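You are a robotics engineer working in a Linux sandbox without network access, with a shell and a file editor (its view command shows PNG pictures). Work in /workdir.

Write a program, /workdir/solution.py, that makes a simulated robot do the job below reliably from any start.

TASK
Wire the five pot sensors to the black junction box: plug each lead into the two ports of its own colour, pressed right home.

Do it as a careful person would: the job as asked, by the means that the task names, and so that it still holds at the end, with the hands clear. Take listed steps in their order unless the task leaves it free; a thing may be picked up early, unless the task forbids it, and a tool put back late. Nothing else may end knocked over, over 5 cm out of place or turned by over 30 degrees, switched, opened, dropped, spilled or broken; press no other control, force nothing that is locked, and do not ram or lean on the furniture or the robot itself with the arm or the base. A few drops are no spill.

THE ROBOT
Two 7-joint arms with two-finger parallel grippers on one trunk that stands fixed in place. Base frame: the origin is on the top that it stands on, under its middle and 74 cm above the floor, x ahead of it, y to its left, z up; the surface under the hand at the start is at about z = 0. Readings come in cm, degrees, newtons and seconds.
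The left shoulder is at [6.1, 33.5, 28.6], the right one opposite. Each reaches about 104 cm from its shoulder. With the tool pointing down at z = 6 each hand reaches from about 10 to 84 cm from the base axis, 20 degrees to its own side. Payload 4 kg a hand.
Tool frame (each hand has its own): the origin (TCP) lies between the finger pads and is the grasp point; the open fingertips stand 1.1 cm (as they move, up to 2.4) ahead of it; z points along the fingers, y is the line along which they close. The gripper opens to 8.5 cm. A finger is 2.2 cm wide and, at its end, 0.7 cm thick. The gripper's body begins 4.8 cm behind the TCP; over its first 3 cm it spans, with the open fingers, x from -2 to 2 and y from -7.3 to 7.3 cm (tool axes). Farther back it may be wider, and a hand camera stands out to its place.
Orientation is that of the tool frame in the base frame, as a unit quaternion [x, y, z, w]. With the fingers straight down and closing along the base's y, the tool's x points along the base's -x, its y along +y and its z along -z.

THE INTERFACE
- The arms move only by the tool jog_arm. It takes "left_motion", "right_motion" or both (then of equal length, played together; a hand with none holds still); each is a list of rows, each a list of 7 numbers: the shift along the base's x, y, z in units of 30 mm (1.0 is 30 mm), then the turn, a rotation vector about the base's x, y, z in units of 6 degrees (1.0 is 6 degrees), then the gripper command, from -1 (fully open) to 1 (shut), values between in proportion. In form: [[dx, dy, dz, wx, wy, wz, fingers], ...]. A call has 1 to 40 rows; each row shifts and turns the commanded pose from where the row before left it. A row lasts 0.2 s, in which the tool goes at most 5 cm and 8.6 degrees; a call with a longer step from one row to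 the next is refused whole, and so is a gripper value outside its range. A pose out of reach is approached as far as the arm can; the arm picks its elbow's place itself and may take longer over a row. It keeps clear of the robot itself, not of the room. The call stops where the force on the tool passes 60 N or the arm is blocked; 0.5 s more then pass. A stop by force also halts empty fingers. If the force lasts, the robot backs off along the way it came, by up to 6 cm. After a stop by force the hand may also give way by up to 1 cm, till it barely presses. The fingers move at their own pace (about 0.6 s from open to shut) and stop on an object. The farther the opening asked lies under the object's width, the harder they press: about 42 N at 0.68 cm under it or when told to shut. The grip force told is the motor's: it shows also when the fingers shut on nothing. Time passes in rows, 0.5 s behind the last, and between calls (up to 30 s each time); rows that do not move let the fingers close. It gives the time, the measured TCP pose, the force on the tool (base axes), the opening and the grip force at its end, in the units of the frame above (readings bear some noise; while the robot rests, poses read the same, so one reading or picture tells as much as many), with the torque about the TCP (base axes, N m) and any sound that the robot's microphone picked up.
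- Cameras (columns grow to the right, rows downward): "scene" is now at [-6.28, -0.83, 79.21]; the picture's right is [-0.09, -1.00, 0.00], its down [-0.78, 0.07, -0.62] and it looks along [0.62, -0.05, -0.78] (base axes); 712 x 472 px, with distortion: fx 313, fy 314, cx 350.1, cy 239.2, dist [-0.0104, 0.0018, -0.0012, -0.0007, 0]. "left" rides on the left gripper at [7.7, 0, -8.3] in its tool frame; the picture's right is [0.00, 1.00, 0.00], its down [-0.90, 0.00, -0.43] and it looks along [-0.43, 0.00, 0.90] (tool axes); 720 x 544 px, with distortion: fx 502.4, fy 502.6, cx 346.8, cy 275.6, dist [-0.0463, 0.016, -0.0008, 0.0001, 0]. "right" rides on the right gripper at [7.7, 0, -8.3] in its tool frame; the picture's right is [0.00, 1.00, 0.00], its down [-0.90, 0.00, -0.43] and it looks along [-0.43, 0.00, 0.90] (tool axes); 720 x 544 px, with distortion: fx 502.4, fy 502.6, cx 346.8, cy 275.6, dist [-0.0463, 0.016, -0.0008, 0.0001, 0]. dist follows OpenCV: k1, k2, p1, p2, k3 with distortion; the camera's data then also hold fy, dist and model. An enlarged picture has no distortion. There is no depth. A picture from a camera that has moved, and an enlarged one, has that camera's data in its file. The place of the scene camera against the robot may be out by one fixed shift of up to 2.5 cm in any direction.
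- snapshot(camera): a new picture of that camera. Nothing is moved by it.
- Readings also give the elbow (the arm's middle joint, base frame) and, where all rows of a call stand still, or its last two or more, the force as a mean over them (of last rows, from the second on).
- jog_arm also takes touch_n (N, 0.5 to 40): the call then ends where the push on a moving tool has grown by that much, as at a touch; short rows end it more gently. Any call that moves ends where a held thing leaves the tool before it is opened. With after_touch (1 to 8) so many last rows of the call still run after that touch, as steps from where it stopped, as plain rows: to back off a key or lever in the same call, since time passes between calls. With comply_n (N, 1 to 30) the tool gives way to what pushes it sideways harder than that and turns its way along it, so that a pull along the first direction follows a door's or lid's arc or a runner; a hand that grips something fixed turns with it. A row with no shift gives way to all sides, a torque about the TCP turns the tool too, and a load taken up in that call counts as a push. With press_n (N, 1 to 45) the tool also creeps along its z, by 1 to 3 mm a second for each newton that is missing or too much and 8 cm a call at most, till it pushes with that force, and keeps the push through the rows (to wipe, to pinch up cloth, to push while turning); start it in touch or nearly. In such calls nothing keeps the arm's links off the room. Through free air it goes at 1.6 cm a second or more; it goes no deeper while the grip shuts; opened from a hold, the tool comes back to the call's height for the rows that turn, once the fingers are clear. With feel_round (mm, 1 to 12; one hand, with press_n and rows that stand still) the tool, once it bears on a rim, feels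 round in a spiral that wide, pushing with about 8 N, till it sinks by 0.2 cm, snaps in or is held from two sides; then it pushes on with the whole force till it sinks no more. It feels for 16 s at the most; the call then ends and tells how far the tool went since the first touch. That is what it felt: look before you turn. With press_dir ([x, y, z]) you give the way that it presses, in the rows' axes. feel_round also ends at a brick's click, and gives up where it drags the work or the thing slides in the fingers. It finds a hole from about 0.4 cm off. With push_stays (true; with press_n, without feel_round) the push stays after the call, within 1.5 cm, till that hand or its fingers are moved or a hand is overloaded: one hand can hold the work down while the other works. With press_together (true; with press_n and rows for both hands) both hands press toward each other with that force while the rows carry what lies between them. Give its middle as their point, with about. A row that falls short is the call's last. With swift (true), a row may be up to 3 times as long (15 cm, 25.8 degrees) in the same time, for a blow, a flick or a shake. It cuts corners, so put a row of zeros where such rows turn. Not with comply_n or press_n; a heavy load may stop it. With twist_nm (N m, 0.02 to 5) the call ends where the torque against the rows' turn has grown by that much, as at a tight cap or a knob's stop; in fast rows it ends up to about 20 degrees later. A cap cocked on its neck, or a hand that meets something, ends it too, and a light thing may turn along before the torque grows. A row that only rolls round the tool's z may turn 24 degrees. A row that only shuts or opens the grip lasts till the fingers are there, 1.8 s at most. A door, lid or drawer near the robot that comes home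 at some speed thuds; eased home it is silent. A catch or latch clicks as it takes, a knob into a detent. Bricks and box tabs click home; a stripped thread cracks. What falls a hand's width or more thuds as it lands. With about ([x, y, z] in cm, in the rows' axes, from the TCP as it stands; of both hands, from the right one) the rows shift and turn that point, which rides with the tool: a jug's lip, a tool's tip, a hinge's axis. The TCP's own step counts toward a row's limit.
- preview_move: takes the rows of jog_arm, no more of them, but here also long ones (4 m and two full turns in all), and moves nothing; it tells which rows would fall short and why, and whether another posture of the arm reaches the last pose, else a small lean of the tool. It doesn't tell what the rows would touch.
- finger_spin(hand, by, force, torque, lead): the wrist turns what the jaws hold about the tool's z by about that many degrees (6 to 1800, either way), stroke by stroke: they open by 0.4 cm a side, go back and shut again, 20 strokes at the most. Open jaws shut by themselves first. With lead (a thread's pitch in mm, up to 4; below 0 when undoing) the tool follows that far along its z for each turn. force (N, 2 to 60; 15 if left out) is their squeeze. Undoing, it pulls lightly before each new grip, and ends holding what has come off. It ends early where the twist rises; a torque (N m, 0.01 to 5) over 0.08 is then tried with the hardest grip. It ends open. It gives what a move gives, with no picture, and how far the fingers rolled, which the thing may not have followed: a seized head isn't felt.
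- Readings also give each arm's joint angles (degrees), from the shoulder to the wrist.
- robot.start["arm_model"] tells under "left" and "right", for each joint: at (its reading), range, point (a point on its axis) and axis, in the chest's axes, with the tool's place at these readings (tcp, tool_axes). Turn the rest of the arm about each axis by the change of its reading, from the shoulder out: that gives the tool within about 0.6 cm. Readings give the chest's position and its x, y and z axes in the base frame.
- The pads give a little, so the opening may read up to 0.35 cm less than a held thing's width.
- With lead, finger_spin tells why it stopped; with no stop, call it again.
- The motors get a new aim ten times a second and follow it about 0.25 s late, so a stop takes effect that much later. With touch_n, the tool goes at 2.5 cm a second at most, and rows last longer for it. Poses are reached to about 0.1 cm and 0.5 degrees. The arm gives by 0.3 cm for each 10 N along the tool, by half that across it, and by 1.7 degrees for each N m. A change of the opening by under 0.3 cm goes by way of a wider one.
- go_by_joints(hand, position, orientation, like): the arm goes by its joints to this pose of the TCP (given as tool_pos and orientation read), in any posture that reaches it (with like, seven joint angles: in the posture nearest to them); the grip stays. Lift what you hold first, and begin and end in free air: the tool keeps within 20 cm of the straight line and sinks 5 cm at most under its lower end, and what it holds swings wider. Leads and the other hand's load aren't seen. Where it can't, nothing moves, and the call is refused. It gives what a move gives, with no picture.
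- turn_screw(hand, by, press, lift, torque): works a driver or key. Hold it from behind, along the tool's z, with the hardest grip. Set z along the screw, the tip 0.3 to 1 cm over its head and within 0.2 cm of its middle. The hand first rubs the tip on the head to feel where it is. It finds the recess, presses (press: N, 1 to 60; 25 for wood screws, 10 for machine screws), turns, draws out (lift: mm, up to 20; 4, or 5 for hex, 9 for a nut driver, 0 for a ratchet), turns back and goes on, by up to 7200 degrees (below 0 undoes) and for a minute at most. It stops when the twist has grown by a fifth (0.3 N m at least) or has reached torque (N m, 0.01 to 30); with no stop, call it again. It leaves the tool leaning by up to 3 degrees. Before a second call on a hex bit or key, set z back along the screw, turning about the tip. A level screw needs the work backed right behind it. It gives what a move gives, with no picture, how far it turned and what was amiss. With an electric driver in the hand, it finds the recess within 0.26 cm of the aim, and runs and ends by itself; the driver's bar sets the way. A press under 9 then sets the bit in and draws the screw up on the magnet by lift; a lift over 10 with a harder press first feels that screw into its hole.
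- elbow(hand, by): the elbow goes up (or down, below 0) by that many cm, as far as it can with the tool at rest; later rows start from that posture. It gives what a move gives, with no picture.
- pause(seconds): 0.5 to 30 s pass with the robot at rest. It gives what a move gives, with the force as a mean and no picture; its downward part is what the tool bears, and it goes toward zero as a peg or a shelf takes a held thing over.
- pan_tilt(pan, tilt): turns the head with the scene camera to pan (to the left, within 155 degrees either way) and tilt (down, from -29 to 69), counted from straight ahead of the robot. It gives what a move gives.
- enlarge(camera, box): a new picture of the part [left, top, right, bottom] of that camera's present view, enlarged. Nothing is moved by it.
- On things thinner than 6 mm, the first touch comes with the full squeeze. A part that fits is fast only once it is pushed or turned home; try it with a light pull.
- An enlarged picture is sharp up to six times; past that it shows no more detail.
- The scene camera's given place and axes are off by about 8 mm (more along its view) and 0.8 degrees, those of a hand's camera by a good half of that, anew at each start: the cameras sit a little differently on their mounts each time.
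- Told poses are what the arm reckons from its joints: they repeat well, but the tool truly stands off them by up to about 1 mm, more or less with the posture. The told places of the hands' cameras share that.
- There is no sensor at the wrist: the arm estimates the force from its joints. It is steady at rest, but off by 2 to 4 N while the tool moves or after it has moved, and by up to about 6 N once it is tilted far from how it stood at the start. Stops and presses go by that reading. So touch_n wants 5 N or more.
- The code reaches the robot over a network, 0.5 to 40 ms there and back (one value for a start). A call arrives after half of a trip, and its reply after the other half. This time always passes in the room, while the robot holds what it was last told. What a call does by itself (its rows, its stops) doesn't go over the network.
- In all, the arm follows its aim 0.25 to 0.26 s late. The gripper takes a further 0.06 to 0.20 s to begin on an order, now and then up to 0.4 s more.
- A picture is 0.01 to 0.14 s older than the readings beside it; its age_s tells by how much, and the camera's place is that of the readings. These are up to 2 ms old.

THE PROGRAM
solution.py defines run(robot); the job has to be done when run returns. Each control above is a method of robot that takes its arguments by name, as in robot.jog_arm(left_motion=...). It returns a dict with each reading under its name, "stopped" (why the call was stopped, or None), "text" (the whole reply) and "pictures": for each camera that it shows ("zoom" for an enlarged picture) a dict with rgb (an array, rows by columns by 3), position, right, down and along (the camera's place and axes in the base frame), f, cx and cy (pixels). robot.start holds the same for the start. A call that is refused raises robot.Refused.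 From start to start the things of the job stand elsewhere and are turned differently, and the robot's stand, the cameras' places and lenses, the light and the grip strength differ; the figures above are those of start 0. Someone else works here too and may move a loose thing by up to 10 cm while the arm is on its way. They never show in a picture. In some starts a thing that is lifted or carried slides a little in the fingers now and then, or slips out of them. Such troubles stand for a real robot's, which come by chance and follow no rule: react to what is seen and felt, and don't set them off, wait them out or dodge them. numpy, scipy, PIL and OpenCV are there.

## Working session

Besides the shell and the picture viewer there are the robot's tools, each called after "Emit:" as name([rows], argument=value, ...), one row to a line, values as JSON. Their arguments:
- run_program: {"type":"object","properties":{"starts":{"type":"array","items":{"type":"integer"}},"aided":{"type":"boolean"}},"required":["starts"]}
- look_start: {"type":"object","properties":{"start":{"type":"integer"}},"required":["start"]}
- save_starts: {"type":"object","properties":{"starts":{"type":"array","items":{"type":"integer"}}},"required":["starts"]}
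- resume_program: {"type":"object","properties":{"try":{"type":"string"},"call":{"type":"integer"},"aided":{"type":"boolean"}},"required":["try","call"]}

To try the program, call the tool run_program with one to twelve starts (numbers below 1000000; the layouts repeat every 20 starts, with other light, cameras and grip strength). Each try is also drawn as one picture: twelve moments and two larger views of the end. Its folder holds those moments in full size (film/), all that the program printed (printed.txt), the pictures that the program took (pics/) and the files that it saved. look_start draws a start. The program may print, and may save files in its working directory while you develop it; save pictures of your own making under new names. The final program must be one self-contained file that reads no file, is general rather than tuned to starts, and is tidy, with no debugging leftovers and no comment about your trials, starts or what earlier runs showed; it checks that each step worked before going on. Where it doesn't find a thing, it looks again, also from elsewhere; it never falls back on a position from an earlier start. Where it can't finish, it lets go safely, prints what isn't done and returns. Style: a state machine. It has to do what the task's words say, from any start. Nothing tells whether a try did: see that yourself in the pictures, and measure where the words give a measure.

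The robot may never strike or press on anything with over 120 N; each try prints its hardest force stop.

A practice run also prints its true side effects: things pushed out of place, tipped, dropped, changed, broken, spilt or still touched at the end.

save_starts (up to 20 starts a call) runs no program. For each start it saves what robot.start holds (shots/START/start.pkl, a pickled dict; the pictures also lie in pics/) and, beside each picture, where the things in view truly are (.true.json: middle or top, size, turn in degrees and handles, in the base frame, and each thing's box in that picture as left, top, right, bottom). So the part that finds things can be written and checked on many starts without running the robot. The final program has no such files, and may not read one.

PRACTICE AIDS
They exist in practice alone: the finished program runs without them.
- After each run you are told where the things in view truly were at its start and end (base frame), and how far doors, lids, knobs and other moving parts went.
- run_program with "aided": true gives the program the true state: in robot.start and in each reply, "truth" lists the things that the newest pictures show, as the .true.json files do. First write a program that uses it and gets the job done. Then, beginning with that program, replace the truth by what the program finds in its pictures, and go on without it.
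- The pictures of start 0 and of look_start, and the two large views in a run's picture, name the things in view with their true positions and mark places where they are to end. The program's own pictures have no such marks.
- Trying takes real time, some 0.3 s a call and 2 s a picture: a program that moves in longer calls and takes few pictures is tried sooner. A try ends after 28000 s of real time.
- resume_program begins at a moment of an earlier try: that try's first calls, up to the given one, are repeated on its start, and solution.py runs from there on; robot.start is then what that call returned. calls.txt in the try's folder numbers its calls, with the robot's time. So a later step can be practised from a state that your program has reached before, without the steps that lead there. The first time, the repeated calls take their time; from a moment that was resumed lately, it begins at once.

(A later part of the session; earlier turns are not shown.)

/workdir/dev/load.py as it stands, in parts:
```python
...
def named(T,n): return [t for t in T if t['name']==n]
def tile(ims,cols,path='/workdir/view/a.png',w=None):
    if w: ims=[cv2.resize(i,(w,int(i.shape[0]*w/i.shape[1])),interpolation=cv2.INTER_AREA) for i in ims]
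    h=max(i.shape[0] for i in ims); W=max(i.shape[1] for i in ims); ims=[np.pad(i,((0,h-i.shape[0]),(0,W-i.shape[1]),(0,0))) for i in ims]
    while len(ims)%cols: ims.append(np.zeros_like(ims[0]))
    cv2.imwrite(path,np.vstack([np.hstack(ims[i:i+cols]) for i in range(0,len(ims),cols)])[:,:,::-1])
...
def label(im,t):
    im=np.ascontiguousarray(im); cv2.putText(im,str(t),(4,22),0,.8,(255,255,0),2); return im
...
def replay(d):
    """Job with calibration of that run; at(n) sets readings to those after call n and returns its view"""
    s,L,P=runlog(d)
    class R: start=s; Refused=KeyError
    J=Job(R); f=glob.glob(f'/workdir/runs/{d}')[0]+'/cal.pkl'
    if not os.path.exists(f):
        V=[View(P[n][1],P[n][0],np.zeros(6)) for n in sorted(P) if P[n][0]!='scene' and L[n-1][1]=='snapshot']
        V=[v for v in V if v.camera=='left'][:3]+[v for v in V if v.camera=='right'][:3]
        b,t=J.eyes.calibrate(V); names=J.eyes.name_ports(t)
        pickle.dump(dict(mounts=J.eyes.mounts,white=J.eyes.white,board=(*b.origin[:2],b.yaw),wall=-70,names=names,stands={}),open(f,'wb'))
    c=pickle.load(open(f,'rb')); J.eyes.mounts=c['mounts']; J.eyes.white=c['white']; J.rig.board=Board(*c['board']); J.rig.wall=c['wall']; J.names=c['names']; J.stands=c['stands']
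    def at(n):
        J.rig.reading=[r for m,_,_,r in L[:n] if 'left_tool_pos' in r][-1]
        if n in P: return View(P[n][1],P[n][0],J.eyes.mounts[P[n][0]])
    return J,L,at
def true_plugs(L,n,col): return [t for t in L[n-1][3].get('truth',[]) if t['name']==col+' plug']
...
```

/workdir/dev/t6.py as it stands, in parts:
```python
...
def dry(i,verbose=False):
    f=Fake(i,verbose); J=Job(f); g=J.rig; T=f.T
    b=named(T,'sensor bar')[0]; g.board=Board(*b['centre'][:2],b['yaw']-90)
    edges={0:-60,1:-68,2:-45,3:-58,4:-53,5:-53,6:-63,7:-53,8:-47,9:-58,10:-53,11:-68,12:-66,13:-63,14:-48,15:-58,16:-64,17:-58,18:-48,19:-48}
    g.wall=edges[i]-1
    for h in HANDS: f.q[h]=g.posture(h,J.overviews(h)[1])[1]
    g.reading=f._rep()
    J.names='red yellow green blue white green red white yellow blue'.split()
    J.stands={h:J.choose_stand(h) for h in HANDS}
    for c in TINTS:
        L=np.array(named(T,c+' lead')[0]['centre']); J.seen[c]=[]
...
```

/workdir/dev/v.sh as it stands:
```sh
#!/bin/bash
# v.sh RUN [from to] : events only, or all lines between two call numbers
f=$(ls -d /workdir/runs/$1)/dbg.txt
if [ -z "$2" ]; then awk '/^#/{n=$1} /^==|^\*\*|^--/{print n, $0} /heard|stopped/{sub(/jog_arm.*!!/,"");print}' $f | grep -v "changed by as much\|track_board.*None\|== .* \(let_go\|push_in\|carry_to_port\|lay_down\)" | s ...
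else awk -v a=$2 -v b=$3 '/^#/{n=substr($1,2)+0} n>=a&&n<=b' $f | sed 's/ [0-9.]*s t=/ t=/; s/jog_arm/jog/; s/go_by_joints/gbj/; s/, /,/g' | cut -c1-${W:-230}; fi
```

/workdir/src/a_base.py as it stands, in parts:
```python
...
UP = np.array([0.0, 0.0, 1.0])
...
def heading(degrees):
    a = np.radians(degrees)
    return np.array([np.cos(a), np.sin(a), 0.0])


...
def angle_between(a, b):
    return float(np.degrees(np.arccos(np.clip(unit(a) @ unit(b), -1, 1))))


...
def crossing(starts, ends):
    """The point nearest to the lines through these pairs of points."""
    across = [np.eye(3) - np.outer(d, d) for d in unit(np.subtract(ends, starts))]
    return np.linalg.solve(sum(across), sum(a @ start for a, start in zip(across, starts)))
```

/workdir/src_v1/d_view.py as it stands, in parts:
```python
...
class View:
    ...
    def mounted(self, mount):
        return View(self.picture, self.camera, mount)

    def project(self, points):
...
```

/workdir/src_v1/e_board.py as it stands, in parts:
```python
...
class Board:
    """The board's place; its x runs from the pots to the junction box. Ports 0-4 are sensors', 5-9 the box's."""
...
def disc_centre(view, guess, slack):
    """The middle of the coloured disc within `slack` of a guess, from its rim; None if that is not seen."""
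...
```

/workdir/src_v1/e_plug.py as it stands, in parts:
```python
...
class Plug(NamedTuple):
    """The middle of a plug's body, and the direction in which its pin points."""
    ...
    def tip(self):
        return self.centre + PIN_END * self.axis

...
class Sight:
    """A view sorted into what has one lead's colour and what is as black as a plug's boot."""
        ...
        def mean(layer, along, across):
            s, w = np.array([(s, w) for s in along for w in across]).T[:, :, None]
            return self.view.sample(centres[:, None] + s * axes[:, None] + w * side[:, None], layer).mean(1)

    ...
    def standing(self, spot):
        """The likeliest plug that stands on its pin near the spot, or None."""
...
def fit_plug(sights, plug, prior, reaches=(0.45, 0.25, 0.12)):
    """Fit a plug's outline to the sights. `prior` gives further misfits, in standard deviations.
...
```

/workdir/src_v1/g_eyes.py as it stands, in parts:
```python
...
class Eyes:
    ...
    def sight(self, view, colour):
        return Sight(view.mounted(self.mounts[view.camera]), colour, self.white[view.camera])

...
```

```bash
cd /workdir/dev && cat > t8.py <<'E'
from load import *
import re
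for s in (100,101,103,104,106,109):
    name=f'014_start{s}'; J,L,at=replay(name); b=J.rig.board
    T=named(L[1][3].get('truth') or J.rig.robot.start['truth'],'sensor bar')[0]
    txt=open(f'/workdir/runs/{name}/dbg.txt').read().split('\n'); n=0; extra=[]
    for l in txt:
        if l.startswith('#'): n=int(l.split()[0][1:])
        if l.startswith('-- track_board') or l.startswith('-- port_seen'): extra.append(n)
    snaps=[n for n,c,k,r in L[:24] if c=='snapshot' and k['camera']!='scene']
    base=[n for n in snaps if L[n-1][2]['camera']=='left'][:3]+[n for n in snaps if L[n-1][2]['camera']=='right'][:3]
    def obs(ns):
        O=[]
        for n in ns:
            v=at(n); c=[disc_centre(v,p,0.6) for p in b.ports]; f=[i for i,x in enumerate(c) if x is not None]
            if f: O.append((v,f,v.project(np.array([c[i] for i in f])),502/v.focal[0]))
        return O
    def fit(O):
        x=np.r_[b.origin[:2],b.yaw,J.eyes.mounts['left'],J.eyes.mounts['right']]
        def mis(x):
            P=Board(*x[:3]).ports
            return np.concatenate([((v.mounted(x[3:9] if v.camera=='left' else x[9:]).project(P[f])-px)*w).ravel() for v,f,px,w in O]+[x[3:]*np.tile([1,1,1,60,60,60],2)])
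        r=least_squares(mis,x,loss='soft_l1',x_scale='jac'); x=r.x.copy(); x[6:9]*=57.3; x[12:]*=57.3
        return x,np.sqrt(np.mean(r.fun[:-12]**2)),len(r.fun)
    print(s,'truth',T['centre'][:2],T['yaw']-90)
    print('   ',*fit(obs(base))); print('   ',*fit(obs(base+extra[:12])))
E
python t8.py
```

```text
100 truth [54.3, 4.0] 5.0
    [54.43  4.19  4.03  0.49  0.17 -0.12  0.34 -0.2   0.74  0.26 -0.04  0.29  0.25  0.05  0.76] 0.910514922110712 118
    [54.41  4.1   5.04  0.38  0.75  0.16  1.29  0.18 -0.17  0.33 -0.42  0.35 -0.28  0.2  -0.37] 1.6419451021584919 242
101 truth [50.5, -4.9] -18.0
    [ 50.51  -4.93 -18.15  -0.02   0.18  -1.96   0.07   0.18   0.12   0.01  -0.06   0.12   0.12  -0.85   0.41] 0.33832778452477164 122
    [ 50.51  -4.87 -18.4   -0.01   0.29  -1.85   0.18   0.13   0.28   0.08  -0.38   0.26  -0.27  -1.01   0.55] 1.0927268024983663 230
103 truth [52.7, 5.2] -8.0
    [52.69  5.17 -8.6  -0.09  0.57 -0.17  0.1  -0.57  0.07 -0.05  0.03 -0.79 -0.21 -0.11  0.28] 0.6963208915759469 122
    [52.71  5.22 -8.26 -0.05  0.54 -0.01  0.07 -0.58 -0.27 -0.29 -0.14 -0.55 -0.37  0.19  0.02] 1.2278860114015449 244
104 truth [52.5, 12.8] 1.0
    [52.5  12.81  0.87  0.58  0.36  0.06 -0.31  0.2  -0.03 -0.31  0.23 -0.03  0.24 -0.11 -0.04] 0.2126595465654569 118
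    [52.48 12.82  0.69  0.64  0.42  0.12 -0.25  0.08  0.11 -0.25  0.16  0.09  0.14 -0.23  0.06] 0.6443395651371568 264
106 truth [53.4, -0.9] 5.0
    [53.36 -0.78  5.06  0.33  0.36 -0.1   0.1   0.26 -0.09  0.03  0.48 -0.56  0.44 -0.08  0.54] 0.609099984473612 116
    [53.35 -0.81  5.26  0.42  0.4   0.1   0.12  0.12 -0.36 -0.13  0.26 -0.4   0.1   0.27  0.4 ] 1.259171930946596 232
109 truth [50.1, 2.5] -16.0
    [ 50.14   2.51 -15.74  -0.28  -0.3   -0.6    0.27  -0.     0.1    0.14  -0.39  -0.69  -0.52  -0.03   0.09] 0.5627320214872695 124
    [ 50.12   2.55 -15.7   -0.4   -0.38  -0.52   0.14   0.16   0.06   0.05  -0.22  -0.47  -0.25   0.08  -0.01] 0.9881071951026782 238
```

```bash
cd /workdir && dev/v.sh 014_start109 104 117 | grep "^#" | cut -c1-200; ls runs/014_start109/film; cd dev; cat > t8.py <<'E'
from load import *
J,L,at=replay('014_start109'); ims=[label(at(n).rgb,n) for n in (117,223,225,229,231) if at(n)]
J,L,at=replay('014_start100'); ims+=[label(at(n).rgb,n) for n in (155,157)]
J,L,at=replay('014_start101'); ims+=[label(at(n).rgb,n) for n in (37,39)]
tile(ims,3,w=440)
E
python t8.py
```

```text
#104 jog t=203.4 R[29.0,13.86,7.93] F[-0.1,-0.8,1.4] w4.01/0.2 J[58,42,-27,125,117,44,36]
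#105 jog t=205.1 R[31.52,15.82,4.15] F[-0.4,0.2,1.9] w4.01/0.0 J[55,49,-26,121,124,44,34]
#106 jog t=206.2 R[31.49,15.84,4.16] F[-0.1,0.2,1.3] w1.48/25.1 J[56,49,-26,121,124,45,33]
#107 jog t=207.7 R[24.04,10.19,13.03] F[0.3,0.8,0.3] w1.48/24.6 J[54,29,-34,123,82,35,67]
#108 gbj t=212.6 R[31.0,3.02,17.04] F[1.4,-0.3,-0.2] w1.48/24.7 J[57,26,2,100,-1,54,126]
#109 jog t=216.3 L[31.02,0.43,4.87] F[1.2,-1.5,9.0] w1.41/24.9 J[45,36,-10,113,11,31,27] R[30.95,-20.02,18.73] F[-0.4,2.2,-5.9] w1.48/24.4 J[34,6,6,125,1,49,152]
#110 jog t=217.4 L[31.06,0.55,3.0] F[0.1,-1.8,11.7] w1.41/23.9 J[45,39,-10,114,12,28,27]
#111 jog t=219.9 L[31.12,0.02,3.38] F[0.5,-0.4,0.7] w4.01/0.0 J[45,38,-10,114,12,26,27] !! left hand out of reach,approached as far as the arm can: row 1 (row 1: the arm can't take that pose from this
#112 jog t=221.4 L[30.88,9.87,14.8] F[2.0,-0.3,0.5] w4.01/0.0 J[30,18,-16,119,7,43,40]
#113 gbj t=226.3 L[35.56,10.81,12.92] F[-0.4,-1.3,1.2] w4.01/0.0 J[14,29,1,116,-38,52,-44]
#114 jog t=230.4 R[26.65,2.97,37.84] F[0.6,0.2,0.2] w1.48/24.5 J[53,14,-9,77,2,88,118]
#115 jog t=231.3 R[26.59,3.08,37.0] F[0.1,0.1,2.1] w1.48/24.5 J[53,15,-9,78,2,88,118]
#116 jog t=234.4 R[26.62,2.93,35.58] F[0.3,0.1,1.0] w1.48/24.6 J[53,14,-9,81,3,85,117]
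#117 enlarge 1.2s
00_0s.png
01_25s.png
02_46s.png
03_76s.png
04_99s.png
05_128s.png
06_175s.png
07_226s.png
08_283s.png
09_357s.png
10_441s.png
11_553s.png
```

View /workdir/view/a.png

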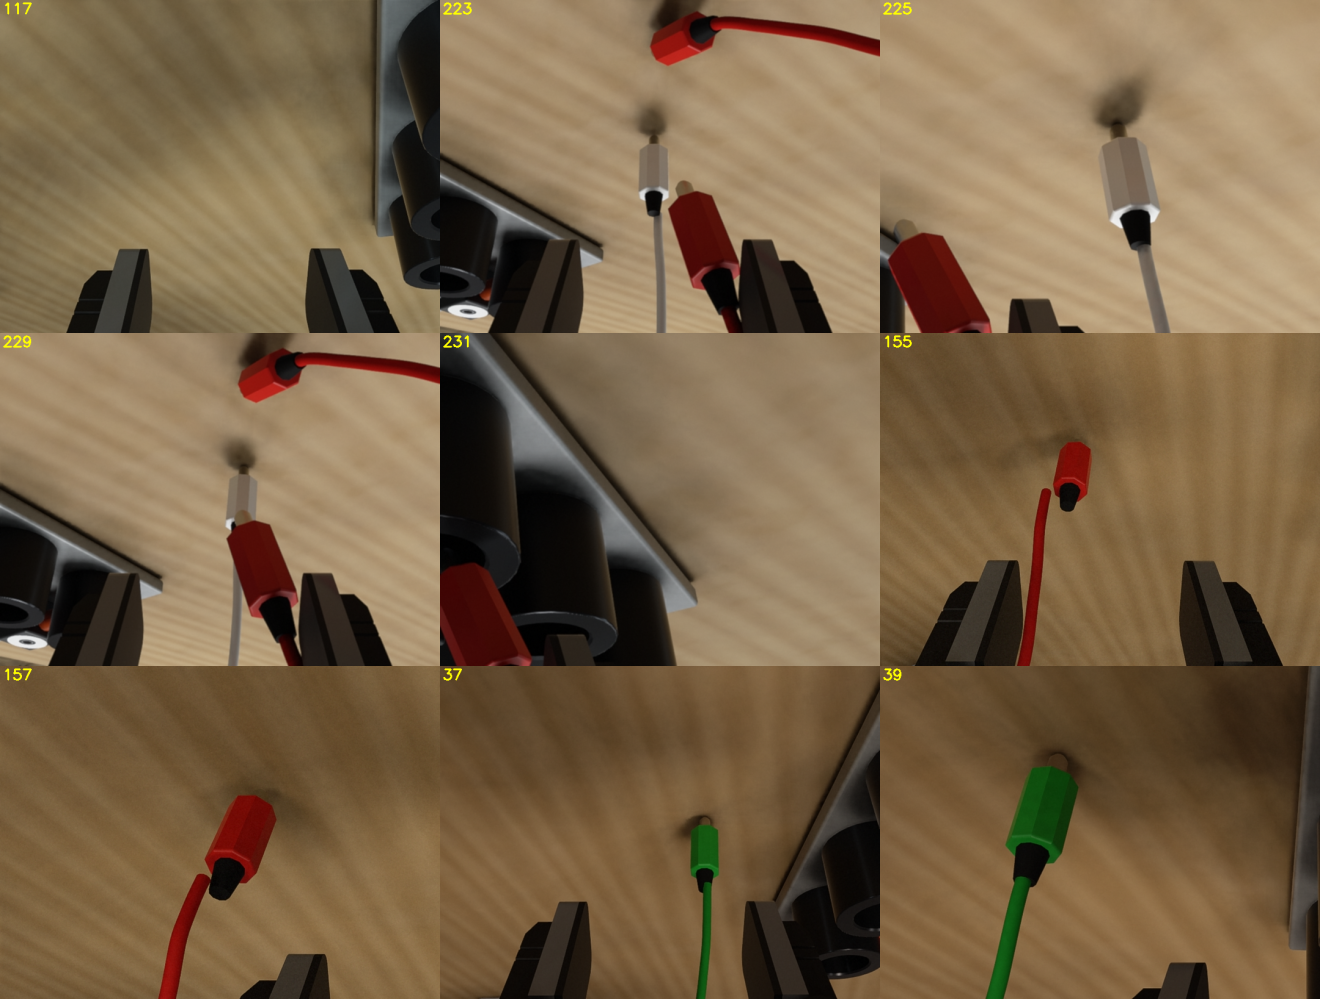

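```bash
cd /workdir/dev; cat > t8.py <<'E'
from load import *
import re
ims=[]
for s in (100,101,103,104,106,109):
    name=f'014_start{s}'; J,L,at=replay(name)
    txt=open(f'/workdir/runs/{name}/dbg.txt').read().split('\n'); n=0
    for l in txt:
        if l.startswith('=='): col=l.split()[1]
        if l.startswith('#'): n=int(l.split()[0][1:])
        if l.startswith('-- standing_plug') and L[n-3][1]=='enlarge' and not (s==109 and 220<n<250) and not (s==104 and 160<n<230):
            v1,v2=at(n-2),at(n); spot=J.stands[v1.camera][0]; S=[J.eyes.sight(v,col) for v in (v1,v2)]
            T=[min(true_plugs(L,m,col),key=lambda t:t['centre'][2]) for m in (n-2,n)]
            P=[x.standing(spot) for x in S]
            if not all(P): print(s,n,'none'); continue
            c=crossing([v1.position,v2.position],[p.centre for p in P]); p,sh=fit_plug(S,Plug(c,P[1].axis),lambda p:p.axis[:2]/.3)
            h=heading(J.stands[v1.camera][1]); Q=np.array([h,np.cross(UP,h),UP])
            print(s,n,col,v1.camera[0],'moved',Q@np.subtract(T[1]['centre'],T[0]['centre']),'err',Q@(p.centre-T[1]['centre']),'axis',Q@p.axis,'tilt %.0f/%d share %.2f tipz %.2f'%(angle_between(p.axis,-UP),T[1]['tilt'],sh,p.tip[2]),'gap',(Q@(P[0].centre-P[1].centre))[:2])
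E
python t8.py
```

```text
100 39 green l moved [0. 0. 0.] err [-0.   -0.1  -0.32] axis [ 0.06  0.02 -1.  ] tilt 4/2 share 0.98 tipz -0.31 gap [ 0.25 -0.17]
100 55 green r moved [0. 0. 0.] err [-0.05 -0.06  0.36] axis [ 0.21  0.09 -0.97] tilt 13/11 share 1.00 tipz 0.32 gap [-0.16 -0.2 ]
100 141 red r moved [0. 0. 0.] err [-0.12 -0.16  0.4 ] axis [ 0.05  0.09 -0.99] tilt 6/7 share 0.76 tipz 0.41 gap [-0.33 -0.25]
100 157 red l moved [0.74 0.72 0.  ] err [ 1.1   0.01 -0.78] axis [ 0.1   0.13 -0.99] tilt 9/12 share 0.40 tipz -0.46 gap [-0.29 -0.24]
100 163 red l moved [0. 0. 0.] err [-0.3  -0.04 -0.1 ] axis [ 0.26  0.05 -0.96] tilt 15/13 share 1.00 tipz -0.12 gap [ 0.04 -0.06]
101 39 green l moved [-0.82 -1.57  0.  ] err [-2.24  1.05  1.91] axis [ 0.11 -0.02 -0.99] tilt 7/2 share 0.43 tipz 1.92 gap [1.08 1.57]
101 45 green l moved [0. 0. 0.] err [-0.06  0.   -0.04] axis [ 0.12  0.04 -0.99] tilt 7/6 share 1.00 tipz -0.02 gap [ 0.11 -0.03]
101 61 green r moved [0. 0. 0.] err [-0.39 -0.05  0.39] axis [ 0.32  0.08 -0.94] tilt 19/18 share 0.98 tipz 0.62 gap [ 0.09 -0.32]
101 67 green r moved [0. 0. 0.] err [-0.19  0.04  0.24] axis [ 0.43  0.11 -0.89] tilt 27/26 share 0.90 tipz 0.29 gap [-0.   -0.13]
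101 73 green r moved [0. 0. 0.] err [-0.22  0.02  0.25] axis [ 0.31  0.07 -0.95] tilt 19/18 share 0.98 tipz 0.27 gap [ 0.02 -0.13]
101 121 red r moved [0. 0. 0.] err [-0.07  0.01  0.16] axis [ 0.05  0.12 -0.99] tilt 7/7 share 1.00 tipz 0.18 gap [ 0.42 -0.07]
101 137 red l moved [0. 0. 0.] err [-0.03 -0.02 -0.06] axis [ 0.15 -0.28 -0.95] tilt 18/18 share 1.00 tipz -0.04 gap [ 0.08 -0.05]
103 39 green l moved [0. 0. 0.] err [-0.08  0.    0.2 ] axis [ 0.21 -0.1  -0.97] tilt 14/12 share 1.00 tipz 0.17 gap [0.19 0.08]
103 55 green r moved [-0.08  0.06  0.  ] err [-0.48  0.03  0.4 ] axis [ 0.23  0.18 -0.96] tilt 17/13 share 0.83 tipz 0.81 gap [ 0.14 -0.42]
103 61 green r moved [0. 0. 0.] err [-0.2   0.05  0.22] axis [ 0.25  0.24 -0.94] tilt 21/18 share 0.90 tipz 0.27 gap [ 0.11 -0.13]
103 109 red r moved [0. 0. 0.] err [-0.26  0.08  0.23] axis [ 0.09  0.06 -0.99] tilt 6/3 share 1.00 tipz 0.25 gap [ 0.07 -0.13]
103 125 red l moved [0. 0. 0.] err [-0.1   0.02  0.16] axis [ 0.12 -0.35 -0.93] tilt 22/22 share 1.00 tipz 0.12 gap [0.14 0.07]
104 39 green l moved [0. 0. 0.] err [-0.27 -0.03  0.15] axis [ 0.17 -0.11 -0.98] tilt 12/9 share 1.00 tipz 0.20 gap [-0.02  0.12]
104 55 green r moved [-0.51 -0.61  0.  ] err [ 1.02  0.58 -0.35] axis [ 0.04  0.12 -0.99] tilt 7/6 share 0.52 tipz -0.33 gap [0.65 0.43]
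104 263 red r moved [0. 0. 0.] err [-0.31  0.01  0.1 ] axis [ 0.1   0.1  -0.99] tilt 8/6 share 0.95 tipz 0.13 gap [ 0.18 -0.04]
104 279 red l moved [0. 0. 0.] err [-0.16 -0.07  0.2 ] axis [ 0.23 -0.33 -0.92] tilt 24/23 share 1.00 tipz 0.19 gap [0.08 0.07]
104 285 red l moved [0. 0. 0.] err [-0.23 -0.04  0.15] axis [ 0.15 -0.26 -0.96] tilt 17/16 share 1.00 tipz 0.25 gap [0.06 0.11]
104 353 white r moved [0. 0. 0.] err [-0.32  0.04  0.15] axis [ 0.07  0.05 -1.  ] tilt 5/3 share 0.83 tipz 0.16 gap [ 0.11 -0.06]
104 369 white l moved [0. 0. 0.] err [-0.19 -0.07  0.21] axis [ 0.11 -0.21 -0.97] tilt 14/13 share 0.95 tipz 0.18 gap [0.01 0.09]
106 39 green l moved [0. 0. 0.] err [-0.34 -0.07  0.11] axis [ 0.13  0.   -0.99] tilt 8/4 share 1.00 tipz 0.13 gap [0.15 0.04]
106 55 green r moved [0. 0. 0.] err [-0.37 -0.02  0.34] axis [ 0.29  0.09 -0.95] tilt 17/15 share 0.95 tipz 0.34 gap [-0.05 -0.18]
106 103 red r moved [0. 0. 0.] err [-0.47 -0.05  0.37] axis [ 0.11  0.14 -0.98] tilt 10/8 share 0.98 tipz 0.41 gap [-0.04 -0.23]
106 120 red l moved [0. 0. 0.] err [-0.31 -0.12  0.1 ] axis [ 0.14 -0.3  -0.94] tilt 19/19 share 1.00 tipz 0.12 gap [0.07 0.06]
109 39 green l moved [0. 0. 0.] err [-0.22  0.09  0.19] axis [ 0.12  0.02 -0.99] tilt 7/4 share 1.00 tipz 0.21 gap [0.01 0.12]
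109 55 green r moved [0. 0. 0.] err [-0.37  0.09  0.17] axis [ 0.28  0.02 -0.96] tilt 16/15 share 0.95 tipz 0.16 gap [ 0.22 -0.07]
109 103 red r moved [0. 0. 0.] err [-0.3   0.09  0.02] axis [ 0.13  0.   -0.99] tilt 8/9 share 0.76 tipz 0.04 gap [ 0.24 -0.  ]
109 256 white r moved [0. 0. 0.] err [-0.29  0.14  0.12] axis [ 0.08  0.05 -1.  ] tilt 5/2 share 1.00 tipz 0.13 gap [ 0.19 -0.03]
109 272 white l moved [0. 0. 0.] err [-0.22  0.12  0.19] axis [ 0.19 -0.27 -0.94] tilt 19/19 share 1.00 tipz 0.23 gap [-0.01  0.1 ]
```

```bash
cd /workdir/dev; cat > t9.py <<'E'
from load import *
import load,re
cases=[]
for s in (100,101,103,104,106,109):
    name=f'014_start{s}'; J,L,at=replay(name); b=J.rig.board
    txt=open(f'/workdir/runs/{name}/dbg.txt').read().split('\n'); n=0; extra=[]; st=[]
    for l in txt:
        if l.startswith('=='): col=l.split()[1]
        if l.startswith('#'): n=int(l.split()[0][1:])
        if l.startswith('-- track_board') or l.startswith('-- port_seen'): extra.append(n)
        if l.startswith('-- standing_plug') and L[n-3][1]=='enlarge' and not (s==109 and 220<n<250) and not (s==104 and 160<n<230) and (s,n) not in((100,157),(101,39),(104,55),(103,55),(101,61)): st.append((n,col))
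    snaps=[n for n,c,k,r in L[:24] if c=='snapshot' and k['camera']!='scene']
    base=[n for n in snaps if L[n-1][2]['camera']=='left'][:3]+[n for n in snaps if L[n-1][2]['camera']=='right'][:3]
    O=[]
    for n in base+extra[:8]:
        v=at(n); c=[disc_centre(v,p,0.6) for p in b.ports]; f=[i for i,x in enumerate(c) if x is not None]
        if f: O.append((v,f,v.project(np.array([c[i] for i in f])),(502/v.focal[0])))
    x=np.r_[b.origin[:2],b.yaw,J.eyes.mounts['left'],J.eyes.mounts['right']]
    def mis(x):
        P=Board(*x[:3]).ports
        return np.concatenate([((v.mounted(x[3:9] if v.camera=='left' else x[9:]).project(P[f])-px)*w).ravel() for v,f,px,w in O]+[x[3:]*np.tile([1,1,1,60,60,60],2)])
    x=least_squares(mis,x,loss='soft_l1',x_scale='jac').x; old=dict(J.eyes.mounts); new=dict(left=x[3:9],right=x[9:])
    for n,col in st:
        V=at(n-2),at(n); T=min(true_plugs(L,n,col),key=lambda t:t['centre'][2]); h=heading(J.stands[V[0].camera][1])
        cases.append((V,col,J.eyes.white[V[0].camera],old,new,T,h,J.stands[V[0].camera][0]))
for which,R in ((3,.73),(4,.73),(4,.745),(4,.76)):
    load.BODY_RADIUS=R; E=[]
    for c in cases:
        V,col,w,_,_,T,h,spot=c; m=c[which][V[0].camera]; S=[Sight(v.mounted(m),col,w) for v in V]; P=[x.standing(spot) for x in S]
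        p,sh=fit_plug(S,Plug(crossing([x.view.position for x in S],[p.centre for p in P]),P[1].axis),lambda p:p.axis[:2]/.3)
        Q=np.array([h,np.cross(UP,h),UP]); ray=p.centre-S[1].view.position; c2=p.centre-ray*p.tip[2]/ray[2]
        E.append([*(Q@(p.centre-T['centre'])),*(Q@(c2-T['centre']))[::2],angle_between(p.axis,-UP)-T['tilt'],sh])
    print(which,R,np.mean(E,0),np.std(E,0))
E
python t9.py
```

```text
3 0.73 [-0.22 -0.    0.15  0.02 -0.01  1.45  0.96] [0.12 0.07 0.15 0.21 0.03 1.3  0.07]
4 0.73 [-0.11  0.    0.06 -0.   -0.01  1.57  0.97] [0.12 0.05 0.09 0.09 0.03 1.19 0.05]
4 0.745 [-0.09  0.    0.04  0.01 -0.02  2.34  0.97] [0.12 0.05 0.09 0.09 0.03 1.36 0.05]
4 0.76 [-0.05  0.    0.02  0.02 -0.03  3.28  0.93] [0.12 0.06 0.09 0.09 0.03 1.56 0.07]
```

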